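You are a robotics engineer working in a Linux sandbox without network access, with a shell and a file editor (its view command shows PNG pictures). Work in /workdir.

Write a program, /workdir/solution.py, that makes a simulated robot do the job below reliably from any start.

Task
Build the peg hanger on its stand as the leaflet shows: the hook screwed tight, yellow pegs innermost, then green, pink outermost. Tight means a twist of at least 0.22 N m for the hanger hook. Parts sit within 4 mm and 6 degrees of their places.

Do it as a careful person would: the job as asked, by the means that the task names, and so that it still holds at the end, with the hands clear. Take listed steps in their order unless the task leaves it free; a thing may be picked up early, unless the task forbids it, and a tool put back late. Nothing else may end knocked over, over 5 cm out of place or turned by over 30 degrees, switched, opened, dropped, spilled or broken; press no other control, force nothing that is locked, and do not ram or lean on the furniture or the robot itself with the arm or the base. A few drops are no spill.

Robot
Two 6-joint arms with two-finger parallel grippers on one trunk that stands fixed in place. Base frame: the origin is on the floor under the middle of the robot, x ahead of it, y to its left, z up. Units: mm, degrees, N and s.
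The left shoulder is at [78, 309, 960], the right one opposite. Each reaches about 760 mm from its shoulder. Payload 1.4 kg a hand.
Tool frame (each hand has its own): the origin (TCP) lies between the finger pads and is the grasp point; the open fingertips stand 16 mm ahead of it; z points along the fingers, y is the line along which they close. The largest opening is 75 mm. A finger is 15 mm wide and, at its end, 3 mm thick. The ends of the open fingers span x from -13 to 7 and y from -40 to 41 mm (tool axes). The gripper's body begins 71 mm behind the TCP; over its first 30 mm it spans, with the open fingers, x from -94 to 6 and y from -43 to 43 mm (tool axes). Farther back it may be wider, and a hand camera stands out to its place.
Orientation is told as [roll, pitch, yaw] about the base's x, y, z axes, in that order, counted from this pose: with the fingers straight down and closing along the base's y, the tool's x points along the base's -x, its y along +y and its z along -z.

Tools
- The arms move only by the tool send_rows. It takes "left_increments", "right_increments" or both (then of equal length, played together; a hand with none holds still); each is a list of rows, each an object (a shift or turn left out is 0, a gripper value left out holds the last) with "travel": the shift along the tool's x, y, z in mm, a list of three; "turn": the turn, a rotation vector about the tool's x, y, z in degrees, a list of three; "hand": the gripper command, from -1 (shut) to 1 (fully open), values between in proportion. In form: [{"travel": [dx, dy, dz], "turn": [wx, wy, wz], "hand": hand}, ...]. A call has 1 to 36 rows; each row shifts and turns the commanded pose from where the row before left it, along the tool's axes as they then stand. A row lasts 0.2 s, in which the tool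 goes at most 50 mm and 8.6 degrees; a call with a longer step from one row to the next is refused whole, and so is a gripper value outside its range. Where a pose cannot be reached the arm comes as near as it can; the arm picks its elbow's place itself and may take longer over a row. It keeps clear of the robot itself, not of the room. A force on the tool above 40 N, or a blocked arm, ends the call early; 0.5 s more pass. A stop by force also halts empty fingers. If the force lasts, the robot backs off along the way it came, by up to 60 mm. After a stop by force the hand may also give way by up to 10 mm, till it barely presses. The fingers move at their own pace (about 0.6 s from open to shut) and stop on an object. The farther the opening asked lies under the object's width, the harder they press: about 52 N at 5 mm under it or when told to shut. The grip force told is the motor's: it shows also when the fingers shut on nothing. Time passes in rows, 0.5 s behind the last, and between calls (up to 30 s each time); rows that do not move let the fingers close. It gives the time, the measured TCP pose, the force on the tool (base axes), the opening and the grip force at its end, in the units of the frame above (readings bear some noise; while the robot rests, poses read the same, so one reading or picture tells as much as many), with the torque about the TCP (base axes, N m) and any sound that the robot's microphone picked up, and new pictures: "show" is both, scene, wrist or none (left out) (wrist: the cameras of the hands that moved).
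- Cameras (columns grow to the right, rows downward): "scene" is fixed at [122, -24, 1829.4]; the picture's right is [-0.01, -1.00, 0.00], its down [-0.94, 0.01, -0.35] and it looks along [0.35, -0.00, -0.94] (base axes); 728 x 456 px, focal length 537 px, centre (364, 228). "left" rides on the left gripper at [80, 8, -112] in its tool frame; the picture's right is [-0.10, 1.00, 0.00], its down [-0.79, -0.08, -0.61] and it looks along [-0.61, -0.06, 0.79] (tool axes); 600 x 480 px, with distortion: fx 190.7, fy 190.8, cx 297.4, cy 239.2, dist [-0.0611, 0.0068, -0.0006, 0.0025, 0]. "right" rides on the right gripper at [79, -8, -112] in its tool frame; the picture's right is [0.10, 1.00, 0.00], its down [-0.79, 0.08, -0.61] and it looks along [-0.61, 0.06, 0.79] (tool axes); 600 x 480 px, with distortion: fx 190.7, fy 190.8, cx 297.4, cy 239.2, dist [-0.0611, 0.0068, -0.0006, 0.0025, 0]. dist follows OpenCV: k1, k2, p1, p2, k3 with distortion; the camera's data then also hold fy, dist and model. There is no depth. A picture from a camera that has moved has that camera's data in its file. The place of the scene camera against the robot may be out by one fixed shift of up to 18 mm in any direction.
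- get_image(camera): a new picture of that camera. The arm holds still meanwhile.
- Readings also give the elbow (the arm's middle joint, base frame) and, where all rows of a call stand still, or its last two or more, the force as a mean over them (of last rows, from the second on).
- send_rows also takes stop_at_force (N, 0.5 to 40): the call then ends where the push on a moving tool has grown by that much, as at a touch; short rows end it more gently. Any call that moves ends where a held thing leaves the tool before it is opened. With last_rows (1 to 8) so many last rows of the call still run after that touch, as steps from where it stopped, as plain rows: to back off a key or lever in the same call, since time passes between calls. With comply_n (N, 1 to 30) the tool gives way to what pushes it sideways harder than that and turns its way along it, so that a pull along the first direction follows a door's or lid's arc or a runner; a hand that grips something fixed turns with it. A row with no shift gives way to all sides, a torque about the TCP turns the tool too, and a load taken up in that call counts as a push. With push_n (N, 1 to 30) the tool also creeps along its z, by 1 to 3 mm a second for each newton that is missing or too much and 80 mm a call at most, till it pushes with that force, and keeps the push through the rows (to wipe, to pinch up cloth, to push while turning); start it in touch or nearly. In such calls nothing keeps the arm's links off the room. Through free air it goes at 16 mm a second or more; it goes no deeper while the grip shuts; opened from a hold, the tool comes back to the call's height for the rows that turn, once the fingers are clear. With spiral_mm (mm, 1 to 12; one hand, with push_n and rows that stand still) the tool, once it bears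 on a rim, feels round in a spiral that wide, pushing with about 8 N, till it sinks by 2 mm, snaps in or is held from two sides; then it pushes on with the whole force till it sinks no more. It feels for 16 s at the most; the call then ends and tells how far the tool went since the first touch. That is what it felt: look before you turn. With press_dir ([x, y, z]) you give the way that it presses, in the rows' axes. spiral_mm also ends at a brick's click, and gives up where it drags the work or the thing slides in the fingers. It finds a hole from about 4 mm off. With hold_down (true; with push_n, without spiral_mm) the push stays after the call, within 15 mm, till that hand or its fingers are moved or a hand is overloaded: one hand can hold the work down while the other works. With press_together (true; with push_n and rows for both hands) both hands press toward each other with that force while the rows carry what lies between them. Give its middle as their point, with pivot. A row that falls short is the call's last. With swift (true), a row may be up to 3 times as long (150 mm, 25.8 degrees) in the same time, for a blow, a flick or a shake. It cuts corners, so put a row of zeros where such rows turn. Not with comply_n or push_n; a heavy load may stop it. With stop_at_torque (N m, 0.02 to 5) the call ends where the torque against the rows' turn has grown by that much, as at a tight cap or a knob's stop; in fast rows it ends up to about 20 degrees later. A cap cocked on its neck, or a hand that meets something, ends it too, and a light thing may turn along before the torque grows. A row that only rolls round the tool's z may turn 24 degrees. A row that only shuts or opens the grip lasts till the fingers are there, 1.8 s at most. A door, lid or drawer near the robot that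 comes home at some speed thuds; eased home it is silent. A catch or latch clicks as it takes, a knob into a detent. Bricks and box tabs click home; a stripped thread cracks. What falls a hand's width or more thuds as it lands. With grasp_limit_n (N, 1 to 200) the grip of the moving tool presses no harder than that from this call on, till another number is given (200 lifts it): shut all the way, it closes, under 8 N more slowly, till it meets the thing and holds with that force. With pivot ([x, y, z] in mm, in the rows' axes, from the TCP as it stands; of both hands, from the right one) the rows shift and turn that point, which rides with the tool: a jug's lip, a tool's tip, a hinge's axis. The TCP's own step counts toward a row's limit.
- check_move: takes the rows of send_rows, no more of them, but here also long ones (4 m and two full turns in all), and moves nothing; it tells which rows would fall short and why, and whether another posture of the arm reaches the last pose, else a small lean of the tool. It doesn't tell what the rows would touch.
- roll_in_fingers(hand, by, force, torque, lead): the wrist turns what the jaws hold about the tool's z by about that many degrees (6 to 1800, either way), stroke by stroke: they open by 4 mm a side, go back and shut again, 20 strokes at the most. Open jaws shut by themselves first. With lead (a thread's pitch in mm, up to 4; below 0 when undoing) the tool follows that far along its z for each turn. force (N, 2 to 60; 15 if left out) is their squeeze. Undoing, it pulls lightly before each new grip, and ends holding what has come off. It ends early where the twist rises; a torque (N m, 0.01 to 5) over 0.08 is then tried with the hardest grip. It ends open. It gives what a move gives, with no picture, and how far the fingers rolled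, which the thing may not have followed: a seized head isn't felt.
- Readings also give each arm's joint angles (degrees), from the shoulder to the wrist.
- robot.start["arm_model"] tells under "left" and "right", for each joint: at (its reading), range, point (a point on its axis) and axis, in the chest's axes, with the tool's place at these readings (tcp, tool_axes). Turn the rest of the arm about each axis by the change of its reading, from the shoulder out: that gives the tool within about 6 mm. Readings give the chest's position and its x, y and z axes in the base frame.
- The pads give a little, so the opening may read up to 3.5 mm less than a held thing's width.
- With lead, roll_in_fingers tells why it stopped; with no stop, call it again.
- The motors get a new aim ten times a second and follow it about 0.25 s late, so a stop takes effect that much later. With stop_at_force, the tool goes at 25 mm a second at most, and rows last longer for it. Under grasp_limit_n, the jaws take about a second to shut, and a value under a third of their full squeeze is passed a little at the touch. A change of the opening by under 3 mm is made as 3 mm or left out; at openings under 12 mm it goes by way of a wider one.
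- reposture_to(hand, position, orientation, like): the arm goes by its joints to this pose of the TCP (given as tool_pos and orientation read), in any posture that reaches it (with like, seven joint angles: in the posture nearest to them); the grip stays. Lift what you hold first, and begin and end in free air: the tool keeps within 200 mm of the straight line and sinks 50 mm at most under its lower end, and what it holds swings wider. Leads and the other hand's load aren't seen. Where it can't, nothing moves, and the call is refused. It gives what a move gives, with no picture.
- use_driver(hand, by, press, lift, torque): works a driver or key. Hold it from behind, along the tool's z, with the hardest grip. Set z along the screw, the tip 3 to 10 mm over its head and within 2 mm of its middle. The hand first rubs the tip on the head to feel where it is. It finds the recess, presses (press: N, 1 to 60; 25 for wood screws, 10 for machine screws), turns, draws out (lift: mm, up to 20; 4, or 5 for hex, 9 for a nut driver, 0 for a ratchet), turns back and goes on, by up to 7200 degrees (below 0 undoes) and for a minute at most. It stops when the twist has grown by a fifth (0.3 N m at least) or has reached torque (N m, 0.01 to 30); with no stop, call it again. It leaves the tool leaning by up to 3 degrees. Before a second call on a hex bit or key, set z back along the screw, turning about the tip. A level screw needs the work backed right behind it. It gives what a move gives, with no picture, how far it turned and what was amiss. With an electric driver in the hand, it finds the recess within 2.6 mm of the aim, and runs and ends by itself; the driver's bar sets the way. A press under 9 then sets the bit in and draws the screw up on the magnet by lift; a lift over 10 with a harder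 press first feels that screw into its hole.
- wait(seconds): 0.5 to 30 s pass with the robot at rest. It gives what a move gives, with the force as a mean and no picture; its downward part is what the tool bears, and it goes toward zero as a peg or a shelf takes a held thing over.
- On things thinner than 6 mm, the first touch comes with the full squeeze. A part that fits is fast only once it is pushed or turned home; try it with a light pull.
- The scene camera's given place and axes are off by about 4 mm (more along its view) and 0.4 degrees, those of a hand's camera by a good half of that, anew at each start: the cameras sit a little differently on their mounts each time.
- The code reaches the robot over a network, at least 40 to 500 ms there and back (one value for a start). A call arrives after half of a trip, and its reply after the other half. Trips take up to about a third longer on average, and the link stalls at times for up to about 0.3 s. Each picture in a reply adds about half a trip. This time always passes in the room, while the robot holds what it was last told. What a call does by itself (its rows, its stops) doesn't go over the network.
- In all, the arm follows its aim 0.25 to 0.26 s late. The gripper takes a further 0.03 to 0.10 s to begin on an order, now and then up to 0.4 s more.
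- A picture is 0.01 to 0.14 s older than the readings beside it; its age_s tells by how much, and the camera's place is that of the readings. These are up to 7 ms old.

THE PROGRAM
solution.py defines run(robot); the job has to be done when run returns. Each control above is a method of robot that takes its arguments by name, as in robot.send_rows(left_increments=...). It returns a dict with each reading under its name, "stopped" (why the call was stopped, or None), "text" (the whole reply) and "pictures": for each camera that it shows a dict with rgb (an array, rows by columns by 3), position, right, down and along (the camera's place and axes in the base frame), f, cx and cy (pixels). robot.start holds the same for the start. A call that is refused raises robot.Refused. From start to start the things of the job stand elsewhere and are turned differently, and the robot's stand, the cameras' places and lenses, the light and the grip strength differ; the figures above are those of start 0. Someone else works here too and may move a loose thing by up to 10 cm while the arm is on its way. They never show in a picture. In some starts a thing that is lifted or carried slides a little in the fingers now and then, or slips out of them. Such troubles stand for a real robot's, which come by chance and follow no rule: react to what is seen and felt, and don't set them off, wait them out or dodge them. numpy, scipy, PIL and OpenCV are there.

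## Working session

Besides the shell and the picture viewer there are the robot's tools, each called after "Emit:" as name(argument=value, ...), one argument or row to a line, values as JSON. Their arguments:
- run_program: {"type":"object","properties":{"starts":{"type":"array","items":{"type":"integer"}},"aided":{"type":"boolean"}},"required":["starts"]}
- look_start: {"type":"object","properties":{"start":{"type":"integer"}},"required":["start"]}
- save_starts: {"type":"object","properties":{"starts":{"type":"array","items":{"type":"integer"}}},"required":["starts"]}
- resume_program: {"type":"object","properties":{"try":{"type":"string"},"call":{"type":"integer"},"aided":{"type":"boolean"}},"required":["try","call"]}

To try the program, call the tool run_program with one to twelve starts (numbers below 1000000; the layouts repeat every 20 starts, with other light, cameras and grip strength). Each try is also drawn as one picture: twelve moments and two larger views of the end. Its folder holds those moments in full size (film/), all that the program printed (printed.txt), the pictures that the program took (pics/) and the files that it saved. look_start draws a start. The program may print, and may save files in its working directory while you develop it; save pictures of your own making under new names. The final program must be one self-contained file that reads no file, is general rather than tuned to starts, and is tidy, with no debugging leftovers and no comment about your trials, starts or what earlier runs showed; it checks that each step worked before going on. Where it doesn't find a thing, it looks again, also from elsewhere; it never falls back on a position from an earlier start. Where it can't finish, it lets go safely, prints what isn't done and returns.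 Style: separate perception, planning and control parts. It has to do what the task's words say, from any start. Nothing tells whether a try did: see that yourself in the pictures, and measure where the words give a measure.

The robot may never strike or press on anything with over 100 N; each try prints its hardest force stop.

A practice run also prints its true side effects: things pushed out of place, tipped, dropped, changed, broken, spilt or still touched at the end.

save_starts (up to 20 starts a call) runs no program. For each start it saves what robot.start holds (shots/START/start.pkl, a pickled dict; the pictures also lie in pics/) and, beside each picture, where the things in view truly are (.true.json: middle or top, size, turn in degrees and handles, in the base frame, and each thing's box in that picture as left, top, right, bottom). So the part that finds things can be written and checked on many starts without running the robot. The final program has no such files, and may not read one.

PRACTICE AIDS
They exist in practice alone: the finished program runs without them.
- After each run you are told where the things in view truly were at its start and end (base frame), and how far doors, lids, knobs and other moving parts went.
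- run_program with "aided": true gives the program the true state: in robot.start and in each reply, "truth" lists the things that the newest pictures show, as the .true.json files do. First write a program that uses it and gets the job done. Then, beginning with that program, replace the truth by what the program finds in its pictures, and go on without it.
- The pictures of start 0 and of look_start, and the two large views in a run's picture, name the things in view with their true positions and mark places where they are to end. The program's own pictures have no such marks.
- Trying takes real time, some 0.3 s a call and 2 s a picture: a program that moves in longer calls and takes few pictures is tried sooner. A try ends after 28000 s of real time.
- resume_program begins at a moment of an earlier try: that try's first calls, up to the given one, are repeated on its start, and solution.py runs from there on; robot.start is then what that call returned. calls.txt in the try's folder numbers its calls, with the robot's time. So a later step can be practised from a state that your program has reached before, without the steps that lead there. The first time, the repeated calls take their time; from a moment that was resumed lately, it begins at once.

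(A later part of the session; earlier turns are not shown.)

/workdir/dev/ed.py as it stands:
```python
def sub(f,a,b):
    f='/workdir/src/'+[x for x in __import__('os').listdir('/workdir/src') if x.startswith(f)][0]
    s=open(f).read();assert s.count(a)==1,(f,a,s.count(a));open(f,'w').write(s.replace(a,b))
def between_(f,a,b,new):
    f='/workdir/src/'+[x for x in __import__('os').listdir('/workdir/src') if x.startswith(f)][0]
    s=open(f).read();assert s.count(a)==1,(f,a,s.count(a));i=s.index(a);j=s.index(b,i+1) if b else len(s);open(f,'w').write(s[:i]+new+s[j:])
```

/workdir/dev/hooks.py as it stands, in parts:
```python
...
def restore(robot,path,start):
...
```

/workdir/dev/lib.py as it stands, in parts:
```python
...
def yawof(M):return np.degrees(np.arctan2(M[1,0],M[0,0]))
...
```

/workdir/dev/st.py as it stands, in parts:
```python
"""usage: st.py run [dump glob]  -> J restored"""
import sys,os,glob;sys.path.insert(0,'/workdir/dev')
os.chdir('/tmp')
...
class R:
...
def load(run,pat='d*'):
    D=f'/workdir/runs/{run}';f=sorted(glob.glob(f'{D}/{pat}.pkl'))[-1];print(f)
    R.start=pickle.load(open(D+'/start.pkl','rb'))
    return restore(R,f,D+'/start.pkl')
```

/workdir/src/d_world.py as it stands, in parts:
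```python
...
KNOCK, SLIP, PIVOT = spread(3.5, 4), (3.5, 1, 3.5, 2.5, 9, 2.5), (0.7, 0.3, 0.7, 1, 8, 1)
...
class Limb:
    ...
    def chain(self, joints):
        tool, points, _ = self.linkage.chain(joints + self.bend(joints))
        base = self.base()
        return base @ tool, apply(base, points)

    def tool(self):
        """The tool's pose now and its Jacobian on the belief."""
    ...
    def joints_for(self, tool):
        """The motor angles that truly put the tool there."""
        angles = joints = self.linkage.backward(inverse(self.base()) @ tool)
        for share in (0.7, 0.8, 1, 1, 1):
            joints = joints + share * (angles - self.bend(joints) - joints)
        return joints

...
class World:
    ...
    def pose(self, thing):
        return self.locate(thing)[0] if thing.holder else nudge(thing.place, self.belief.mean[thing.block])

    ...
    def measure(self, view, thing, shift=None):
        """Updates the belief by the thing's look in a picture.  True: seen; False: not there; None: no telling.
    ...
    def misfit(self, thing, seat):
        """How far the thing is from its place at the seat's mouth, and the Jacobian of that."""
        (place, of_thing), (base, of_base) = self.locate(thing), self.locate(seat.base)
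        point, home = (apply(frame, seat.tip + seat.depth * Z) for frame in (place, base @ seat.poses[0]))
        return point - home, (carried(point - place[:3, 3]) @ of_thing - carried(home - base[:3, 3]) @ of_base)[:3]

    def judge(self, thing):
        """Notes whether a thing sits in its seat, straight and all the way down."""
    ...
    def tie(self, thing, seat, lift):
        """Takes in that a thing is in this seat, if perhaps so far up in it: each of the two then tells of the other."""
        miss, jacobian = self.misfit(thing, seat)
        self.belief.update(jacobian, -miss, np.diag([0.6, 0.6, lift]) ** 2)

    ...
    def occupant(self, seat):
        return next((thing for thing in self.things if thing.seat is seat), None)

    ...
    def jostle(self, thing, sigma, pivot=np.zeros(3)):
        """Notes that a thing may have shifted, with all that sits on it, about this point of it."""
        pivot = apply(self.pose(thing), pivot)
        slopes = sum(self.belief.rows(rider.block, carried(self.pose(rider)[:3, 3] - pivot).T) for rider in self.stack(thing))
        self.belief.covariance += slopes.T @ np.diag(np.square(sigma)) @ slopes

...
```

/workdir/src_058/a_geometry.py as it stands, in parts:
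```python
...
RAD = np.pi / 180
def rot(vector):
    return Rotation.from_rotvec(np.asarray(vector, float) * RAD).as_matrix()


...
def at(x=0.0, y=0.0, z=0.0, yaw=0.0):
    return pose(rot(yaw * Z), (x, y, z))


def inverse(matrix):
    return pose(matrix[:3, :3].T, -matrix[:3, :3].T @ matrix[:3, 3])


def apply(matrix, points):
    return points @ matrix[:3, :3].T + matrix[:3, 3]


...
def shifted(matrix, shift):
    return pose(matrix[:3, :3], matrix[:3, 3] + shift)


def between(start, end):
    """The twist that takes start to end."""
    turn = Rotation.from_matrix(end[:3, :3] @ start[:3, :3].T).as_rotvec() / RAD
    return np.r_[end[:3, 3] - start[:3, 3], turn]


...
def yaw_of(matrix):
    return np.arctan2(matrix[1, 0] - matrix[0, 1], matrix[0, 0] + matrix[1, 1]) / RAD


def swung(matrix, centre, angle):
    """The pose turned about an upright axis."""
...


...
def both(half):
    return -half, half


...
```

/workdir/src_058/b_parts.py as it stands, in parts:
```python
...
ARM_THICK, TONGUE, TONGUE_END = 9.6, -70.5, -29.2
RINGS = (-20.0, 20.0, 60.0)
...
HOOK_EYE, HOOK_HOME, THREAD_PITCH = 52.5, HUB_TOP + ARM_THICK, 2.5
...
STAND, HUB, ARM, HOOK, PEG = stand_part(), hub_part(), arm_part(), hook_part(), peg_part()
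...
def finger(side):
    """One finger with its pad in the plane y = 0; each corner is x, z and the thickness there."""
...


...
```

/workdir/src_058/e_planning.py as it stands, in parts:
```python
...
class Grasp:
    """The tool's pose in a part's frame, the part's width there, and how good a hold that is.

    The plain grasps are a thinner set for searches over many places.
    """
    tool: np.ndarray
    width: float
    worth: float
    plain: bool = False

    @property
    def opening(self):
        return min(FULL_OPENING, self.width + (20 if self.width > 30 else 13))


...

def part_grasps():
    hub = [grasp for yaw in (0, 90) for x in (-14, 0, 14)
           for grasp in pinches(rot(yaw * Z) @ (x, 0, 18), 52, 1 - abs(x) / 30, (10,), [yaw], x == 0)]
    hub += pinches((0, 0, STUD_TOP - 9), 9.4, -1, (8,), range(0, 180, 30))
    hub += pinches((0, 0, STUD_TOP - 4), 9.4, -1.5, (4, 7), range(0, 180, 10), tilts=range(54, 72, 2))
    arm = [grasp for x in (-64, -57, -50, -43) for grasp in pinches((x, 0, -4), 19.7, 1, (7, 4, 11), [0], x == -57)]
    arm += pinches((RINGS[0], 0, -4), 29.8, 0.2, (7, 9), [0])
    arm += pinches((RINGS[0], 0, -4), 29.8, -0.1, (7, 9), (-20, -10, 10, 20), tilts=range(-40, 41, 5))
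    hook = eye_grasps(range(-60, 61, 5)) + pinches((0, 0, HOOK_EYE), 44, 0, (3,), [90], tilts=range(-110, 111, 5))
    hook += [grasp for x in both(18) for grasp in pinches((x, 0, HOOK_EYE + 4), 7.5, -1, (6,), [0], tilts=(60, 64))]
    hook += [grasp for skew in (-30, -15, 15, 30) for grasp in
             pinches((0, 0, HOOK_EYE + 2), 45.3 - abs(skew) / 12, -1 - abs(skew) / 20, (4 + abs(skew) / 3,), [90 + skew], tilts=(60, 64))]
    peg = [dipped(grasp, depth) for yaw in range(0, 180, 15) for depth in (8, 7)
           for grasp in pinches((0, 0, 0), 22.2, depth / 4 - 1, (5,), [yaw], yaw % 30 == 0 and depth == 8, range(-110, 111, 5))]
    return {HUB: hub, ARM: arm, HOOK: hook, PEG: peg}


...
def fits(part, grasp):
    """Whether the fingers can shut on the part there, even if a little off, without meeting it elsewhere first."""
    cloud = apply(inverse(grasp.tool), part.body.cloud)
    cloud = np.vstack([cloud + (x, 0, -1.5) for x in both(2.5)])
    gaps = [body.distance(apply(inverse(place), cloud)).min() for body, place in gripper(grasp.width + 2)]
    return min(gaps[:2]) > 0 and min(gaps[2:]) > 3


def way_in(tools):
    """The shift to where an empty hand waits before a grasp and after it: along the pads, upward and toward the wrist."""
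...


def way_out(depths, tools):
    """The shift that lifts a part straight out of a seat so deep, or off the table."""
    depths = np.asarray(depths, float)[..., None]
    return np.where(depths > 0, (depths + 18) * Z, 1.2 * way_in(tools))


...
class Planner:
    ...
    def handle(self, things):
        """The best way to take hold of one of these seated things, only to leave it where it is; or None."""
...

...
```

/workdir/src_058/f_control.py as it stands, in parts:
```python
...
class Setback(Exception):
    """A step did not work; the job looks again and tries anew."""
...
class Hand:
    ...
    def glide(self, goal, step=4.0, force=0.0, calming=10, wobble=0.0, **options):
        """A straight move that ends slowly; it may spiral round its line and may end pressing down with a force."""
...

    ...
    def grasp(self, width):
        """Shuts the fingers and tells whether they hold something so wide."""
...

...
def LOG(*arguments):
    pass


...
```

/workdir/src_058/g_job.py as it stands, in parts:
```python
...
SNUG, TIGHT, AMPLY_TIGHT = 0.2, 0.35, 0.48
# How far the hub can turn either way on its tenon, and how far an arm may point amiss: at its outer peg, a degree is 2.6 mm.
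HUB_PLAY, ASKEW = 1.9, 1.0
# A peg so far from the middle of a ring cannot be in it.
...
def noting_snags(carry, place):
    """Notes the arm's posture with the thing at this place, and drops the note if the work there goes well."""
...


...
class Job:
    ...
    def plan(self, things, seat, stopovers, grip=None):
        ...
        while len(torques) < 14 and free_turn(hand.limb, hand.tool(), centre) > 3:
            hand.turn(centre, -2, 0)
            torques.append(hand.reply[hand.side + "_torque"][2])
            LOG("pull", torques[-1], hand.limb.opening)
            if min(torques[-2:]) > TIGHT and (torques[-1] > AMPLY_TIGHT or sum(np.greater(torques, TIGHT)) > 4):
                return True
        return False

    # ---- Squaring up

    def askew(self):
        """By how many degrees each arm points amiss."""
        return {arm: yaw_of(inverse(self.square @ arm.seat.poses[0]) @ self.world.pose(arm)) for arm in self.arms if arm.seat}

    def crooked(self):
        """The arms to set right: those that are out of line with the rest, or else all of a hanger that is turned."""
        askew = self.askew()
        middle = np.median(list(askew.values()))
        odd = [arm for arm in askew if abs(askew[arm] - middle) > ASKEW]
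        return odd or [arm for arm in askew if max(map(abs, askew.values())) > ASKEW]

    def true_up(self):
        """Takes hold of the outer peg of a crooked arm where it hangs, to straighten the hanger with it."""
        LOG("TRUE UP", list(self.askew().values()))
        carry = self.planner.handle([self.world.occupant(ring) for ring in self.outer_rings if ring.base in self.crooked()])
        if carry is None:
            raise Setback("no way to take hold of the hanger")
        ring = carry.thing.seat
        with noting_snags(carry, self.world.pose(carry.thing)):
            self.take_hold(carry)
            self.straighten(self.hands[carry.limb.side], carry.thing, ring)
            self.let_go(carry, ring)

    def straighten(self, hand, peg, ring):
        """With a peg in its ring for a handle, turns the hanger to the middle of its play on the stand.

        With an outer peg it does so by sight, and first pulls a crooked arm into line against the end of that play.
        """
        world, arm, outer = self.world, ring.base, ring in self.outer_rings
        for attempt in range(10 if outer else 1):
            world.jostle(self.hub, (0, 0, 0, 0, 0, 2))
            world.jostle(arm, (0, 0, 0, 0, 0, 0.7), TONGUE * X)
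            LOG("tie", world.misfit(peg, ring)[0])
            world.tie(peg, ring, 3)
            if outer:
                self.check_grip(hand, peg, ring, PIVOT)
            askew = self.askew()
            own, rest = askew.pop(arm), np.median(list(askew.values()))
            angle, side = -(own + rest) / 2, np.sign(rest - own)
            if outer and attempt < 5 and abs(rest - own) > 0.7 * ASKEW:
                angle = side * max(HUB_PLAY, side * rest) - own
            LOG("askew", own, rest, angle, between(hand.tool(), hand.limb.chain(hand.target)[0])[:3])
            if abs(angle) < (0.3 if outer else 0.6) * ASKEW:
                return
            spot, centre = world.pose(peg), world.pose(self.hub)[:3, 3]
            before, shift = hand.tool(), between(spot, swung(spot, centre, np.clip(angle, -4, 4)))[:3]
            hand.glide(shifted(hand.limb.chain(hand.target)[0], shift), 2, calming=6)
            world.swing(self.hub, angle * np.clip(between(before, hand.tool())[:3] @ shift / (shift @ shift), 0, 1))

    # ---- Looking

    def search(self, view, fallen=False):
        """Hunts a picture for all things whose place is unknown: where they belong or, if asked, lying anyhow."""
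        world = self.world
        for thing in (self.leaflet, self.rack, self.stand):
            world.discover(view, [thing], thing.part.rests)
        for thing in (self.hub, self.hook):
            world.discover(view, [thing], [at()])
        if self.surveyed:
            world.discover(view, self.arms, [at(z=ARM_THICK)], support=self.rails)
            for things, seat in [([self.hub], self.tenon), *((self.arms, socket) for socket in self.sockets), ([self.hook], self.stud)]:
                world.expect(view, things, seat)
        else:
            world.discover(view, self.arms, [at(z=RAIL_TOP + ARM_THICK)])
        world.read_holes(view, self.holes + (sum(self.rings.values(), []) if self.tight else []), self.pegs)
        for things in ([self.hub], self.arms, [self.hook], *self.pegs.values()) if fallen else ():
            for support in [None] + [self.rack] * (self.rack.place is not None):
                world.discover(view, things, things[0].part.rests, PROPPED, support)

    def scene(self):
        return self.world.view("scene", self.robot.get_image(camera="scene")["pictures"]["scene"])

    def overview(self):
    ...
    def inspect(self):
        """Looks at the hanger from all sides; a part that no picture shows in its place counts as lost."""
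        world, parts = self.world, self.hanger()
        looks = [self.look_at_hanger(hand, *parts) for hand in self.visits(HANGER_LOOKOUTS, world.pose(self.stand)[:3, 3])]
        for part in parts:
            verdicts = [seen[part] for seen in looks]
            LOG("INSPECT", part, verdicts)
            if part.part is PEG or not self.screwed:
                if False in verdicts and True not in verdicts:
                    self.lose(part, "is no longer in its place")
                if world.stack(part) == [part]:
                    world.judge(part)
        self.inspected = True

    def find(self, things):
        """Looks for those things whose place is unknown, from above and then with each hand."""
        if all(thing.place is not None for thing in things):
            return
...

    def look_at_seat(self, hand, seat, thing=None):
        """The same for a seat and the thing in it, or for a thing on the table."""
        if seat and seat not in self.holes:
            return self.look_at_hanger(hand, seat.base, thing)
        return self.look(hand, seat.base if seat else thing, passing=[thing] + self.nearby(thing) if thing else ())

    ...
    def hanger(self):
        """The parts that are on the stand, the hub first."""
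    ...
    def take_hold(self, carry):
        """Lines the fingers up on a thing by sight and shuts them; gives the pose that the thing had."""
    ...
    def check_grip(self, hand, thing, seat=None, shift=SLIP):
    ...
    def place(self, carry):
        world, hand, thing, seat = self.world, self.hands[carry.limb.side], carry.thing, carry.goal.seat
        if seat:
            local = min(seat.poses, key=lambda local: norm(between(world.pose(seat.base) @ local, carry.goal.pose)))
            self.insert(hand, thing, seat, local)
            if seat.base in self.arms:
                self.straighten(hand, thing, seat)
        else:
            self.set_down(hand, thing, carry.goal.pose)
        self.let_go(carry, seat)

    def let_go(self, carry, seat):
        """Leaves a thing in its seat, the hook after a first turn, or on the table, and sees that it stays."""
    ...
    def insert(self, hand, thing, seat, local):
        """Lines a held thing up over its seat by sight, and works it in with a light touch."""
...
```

```bash
cd /workdir && sed -n '/# ---- Squaring up/,/# ---- Looking/p' src/g_job.py | grep -n "LOG" ; grep -n "ASKEW" src/*.py | cut -c1-120; cat > /tmp/e1.py <<'E'
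import sys;sys.path.insert(0,'/workdir/dev')
from ed import *
# --- far hook
sub('e_','''    The plain grasps are a thinner set for searches over many places.
    """''','''    The plain grasps are a thinner set for searches over many places.  In a threaded one, the part slides into place on a finger.
    """''')
sub('e_','''    plain: bool = False
''','''    plain: bool = False
    threaded: bool = False
''')
sub('e_','''def part_grasps():
''','''def threaded_grasps():
    """Grasps with one finger through the hook's eye and the other over it: the hand reaches farthest on its side."""
    return [Grasp(at(0, 0, HOOK_EYE + 17, yaw + skew) @ pose(rot((-90 - dip) * X) @ rot(roll * Z)) @ at(2.5, 0, -11),
                  10, -2 - abs(skew) / 30, True, True)
            for yaw, skew, dip, roll in itertools.product((0, 180), (-15, 0, 15), (10, 17), (0, 180))]


def part_grasps():
''')
sub('e_','HOOK: hook, PEG: peg}\n','HOOK: hook + threaded_grasps(), PEG: peg}\n')
sub('e_','return min(gaps[:2]) > 0 and min(gaps[2:]) > 3','return (grasp.threaded or min(gaps[:2]) > 0) and min(gaps[2:]) > 3')
sub('e_','''    depths = np.asarray(depths, float)[..., None]
    return np.where(depths > 0, (depths + 18) * Z, 1.2 * way_in(tools))''','''    depths, back = np.asarray(depths, float)[..., None], 1.2 * way_in(tools)
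    return np.where(depths > 0, (depths + 18) * Z, back + np.maximum(30 - back[..., 2:], 0) * Z)''')
# --- squaring
between_('g_','    # ---- Squaring up','    # ---- Looking','''    # ---- Squaring up

    def askew(self):
        """For each arm, by how many degrees its outer ring lies round from its place."""
        back = inverse(pose(self.square[:3, :3], self.world.pose(self.hub)[:3, 3]))
        rings = {arm: apply(back @ self.world.pose(arm), RINGS[-1] * X) @ arm.seat.poses[0][:3, :3] for arm in self.arms if arm.seat}
        return {arm: np.arctan2(y, x) / RAD for arm, (x, y, _) in rings.items()}

    def centring(self):
        """The turn that brings the hanger as a whole closest to square."""
        angles = self.askew().values()
        return -(max(angles) + min(angles)) / 2

    def crooked(self):
        return max(map(abs, self.askew().values())) > ASKEW

    def true_up(self):
        """Takes hold of an outer peg where it hangs, to straighten the hanger; if an arm is out of line, of its peg."""
        askew = self.askew()
        angles = list(askew.values())
        odd = max(askew, key=lambda arm: abs(askew[arm] - np.median(angles))) if np.ptp(angles) > OUT_OF_LINE else None
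        LOG("TRUE UP", np.array(angles), odd and self.arms.index(odd))
        carry = self.planner.handle([self.world.occupant(ring) for ring in self.outer_rings if odd in (None, ring.base)])
        if carry is None:
            raise Setback("no way to take hold of the hanger")
        hand, peg, ring = self.hands[carry.limb.side], carry.thing, carry.thing.seat
        with noting_snags(carry, self.world.pose(peg)):
            self.take_hold(carry)
            if odd:
                self.steer(hand, peg, ring, lambda: self.pulling(odd))
            self.steer(hand, peg, ring, self.centring)
            self.let_go(carry, ring)

    def pulling(self, arm):
        """The turn that takes the hanger to the end of its play, and this arm a little farther, into line with the rest."""
        askew = self.askew()
        own, rest = askew.pop(arm), np.median(list(askew.values()))
        side, lacking = np.sign(rest - own), abs(rest - own)
        return side * (max(HUB_PLAY - side * rest, 0) + min(lacking, 1)) if lacking > OUT_OF_LINE / 3 else 0

    def steer(self, hand, peg, ring, wanted):
        """Looks and swings the hanger by the turn that is then wanted, until hardly any is."""
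        for _ in range(6):
            self.check_grip(hand, peg, ring, PIVOT)
            self.look_down(self.scene())
            LOG("tie", self.world.misfit(peg, ring)[0], np.array(list(self.askew().values())))
            self.world.tie(peg, ring, 3)
            LOG("askew", self.arms.index(ring.base), np.array(list(self.askew().values())), wanted(), between(hand.tool(), hand.limb.chain(hand.target)[0])[:3])
            if abs(wanted()) < ASKEW / 4:
                return
            self.swing(hand, peg, wanted())

    def centre(self, hand, peg, ring):
        """Leaves the hanger in the middle of its play, where the next touch turns it rather than twists an arm."""
        self.world.jostle(self.hub, (0, 0, 0, 0, 0, 2))
        self.world.tie(peg, ring, 3)
        if abs(self.centring()) > ASKEW / 2:
            self.swing(hand, peg, np.clip(self.centring(), *both(HUB_PLAY)))

    def swing(self, hand, peg, angle):
        """Turns the hanger on its stand, with a peg in its ring for a handle."""
        spot, centre = self.world.pose(peg), self.world.pose(self.hub)[:3, 3]
        before, shift = hand.tool(), between(spot, swung(spot, centre, angle))[:3]
        hand.glide(shifted(hand.limb.chain(hand.target)[0], shift), 2, calming=6)
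        self.world.swing(self.hub, angle * np.clip(between(before, hand.tool())[:3] @ shift / (shift @ shift), 0, 1))

''')
sub('g_','''# How far the hub can turn either way on its tenon, and how far an arm may point amiss: at its outer peg, a degree is 2.6 mm.
HUB_PLAY, ASKEW = 1.9, 1.0''','''# How far the hub can turn either way on its tenon, how far an outer peg may lie round from its place (a degree is 2.6 mm),
# and by how much the arms may differ in that.
HUB_PLAY, ASKEW, OUT_OF_LINE = 1.9, 0.9, 1.4''')
sub('g_','self.straighten(hand, thing, seat)','self.centre(hand, thing, seat)')
sub('g_','''                    world.judge(part)
        self.inspected = True
''','''                    world.judge(part)
        if self.tight:
            self.look_down(self.overview())
            LOG("ABOVE", np.array(list(self.askew().values())), np.array([yaw_of(world.pose(arm)) for arm in self.arms]).round())
        self.inspected = True
''')
sub('g_','''    def look_at_seat(self''','''    def look_down(self, view):
        """Measures the finished hanger in a picture from above, which alone tells well how its arms point."""
        world = self.world
        world.jostle(self.hub, (0.1, 0.1, 0.1, 0.5, 0.5, 2))
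        for arm in self.arms:
            world.jostle(arm, (0.2, 0.2, 0, 0, 0, 1.7), TONGUE * X)
        for thing in (self.rack, *self.hanger()):
            if thing.part is PEG:
                world.jostle(thing, (1, 1, 0, 0, 0, 0))
                world.tie(thing, thing.seat, 1.2)
            world.measure(view, thing)

    def look_at_seat(self''')
E
python3 /tmp/e1.py && cat > /tmp/t8.py <<'E'
import sys;sys.path.insert(0,'/workdir/dev')
from st import *
R.start=pickle.load(open('/workdir/shots/247/start.pkl','rb'))
J=restore(R,sorted(glob.glob('/tmp/d*_moved.pkl'))[-1],'/workdir/shots/247/start.pkl');W=J.world
t=time.time();c=J.planner.plan([J.hook],J.stud);print(time.time()-t,c and (c.score,c.grasp.threaded,c.limb.side,c.goal.pose[:3,3],yawof(c.goal.pose),(W.pose(J.hook)@c.grasp.tool)[:3,:3],c.limb.joints_for(c.goal.pose@c.grasp.tool)))
E
python3 /tmp/t8.py; cp $(ls /tmp/d*_moved.pkl | tail -1) dev/s247.pkl
python3 - <<'E'
import glob
fs=sorted(glob.glob('/workdir/runs/061_start247/pics/*.png'),key=lambda f:int(f.split('/')[-1].split('_')[0]))[3:]
c=[l.split()[0] for l in open('/workdir/runs/061_start247/calls.txt') if 'get_image' in l]
print(len(fs),len(c),[n for f,n in zip(fs,c) if '260_scene' in f])
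E
tail -1 runs/061_start702354/calls.txt runs/061_start48213/calls.txt
```

```text
16:        LOG("TRUE UP", list(self.askew().values()))
35:            LOG("tie", world.misfit(peg, ring)[0])
44:            LOG("askew", own, rest, angle, between(hand.tool(), hand.limb.chain(hand.target)[0])[:3])
src/g_job.py:17:HUB_PLAY, ASKEW = 1.9, 1.0
src/g_job.py:278:        odd = [arm for arm in askew if abs(askew[arm] - middle) > ASKEW]
src/g_job.py:279:        return odd or [arm for arm in askew if max(map(abs, askew.values())) > ASKEW]
src/g_job.py:309:            if outer and attempt < 5 and abs(rest - own) > 0.7 * ASKEW:
src/g_job.py:312:            if abs(angle) < (0.3 if outer else 0.6) * ASKEW:
2.7239468097686768 (np.float32(-8.695119), True, 'left', array([600., 400., 740.]), np.float64(-45.00000000000001), array([[ 0.48,  0.26,  0.84],
       [ 0.88, -0.14, -0.46],
       [ 0.  ,  0.96, -0.29]]), array([  7.55,  53.51, 111.  , -56.78, 139.97, -69.95]))
179 179 ['216']tail: option used in invalid context -- 1
```

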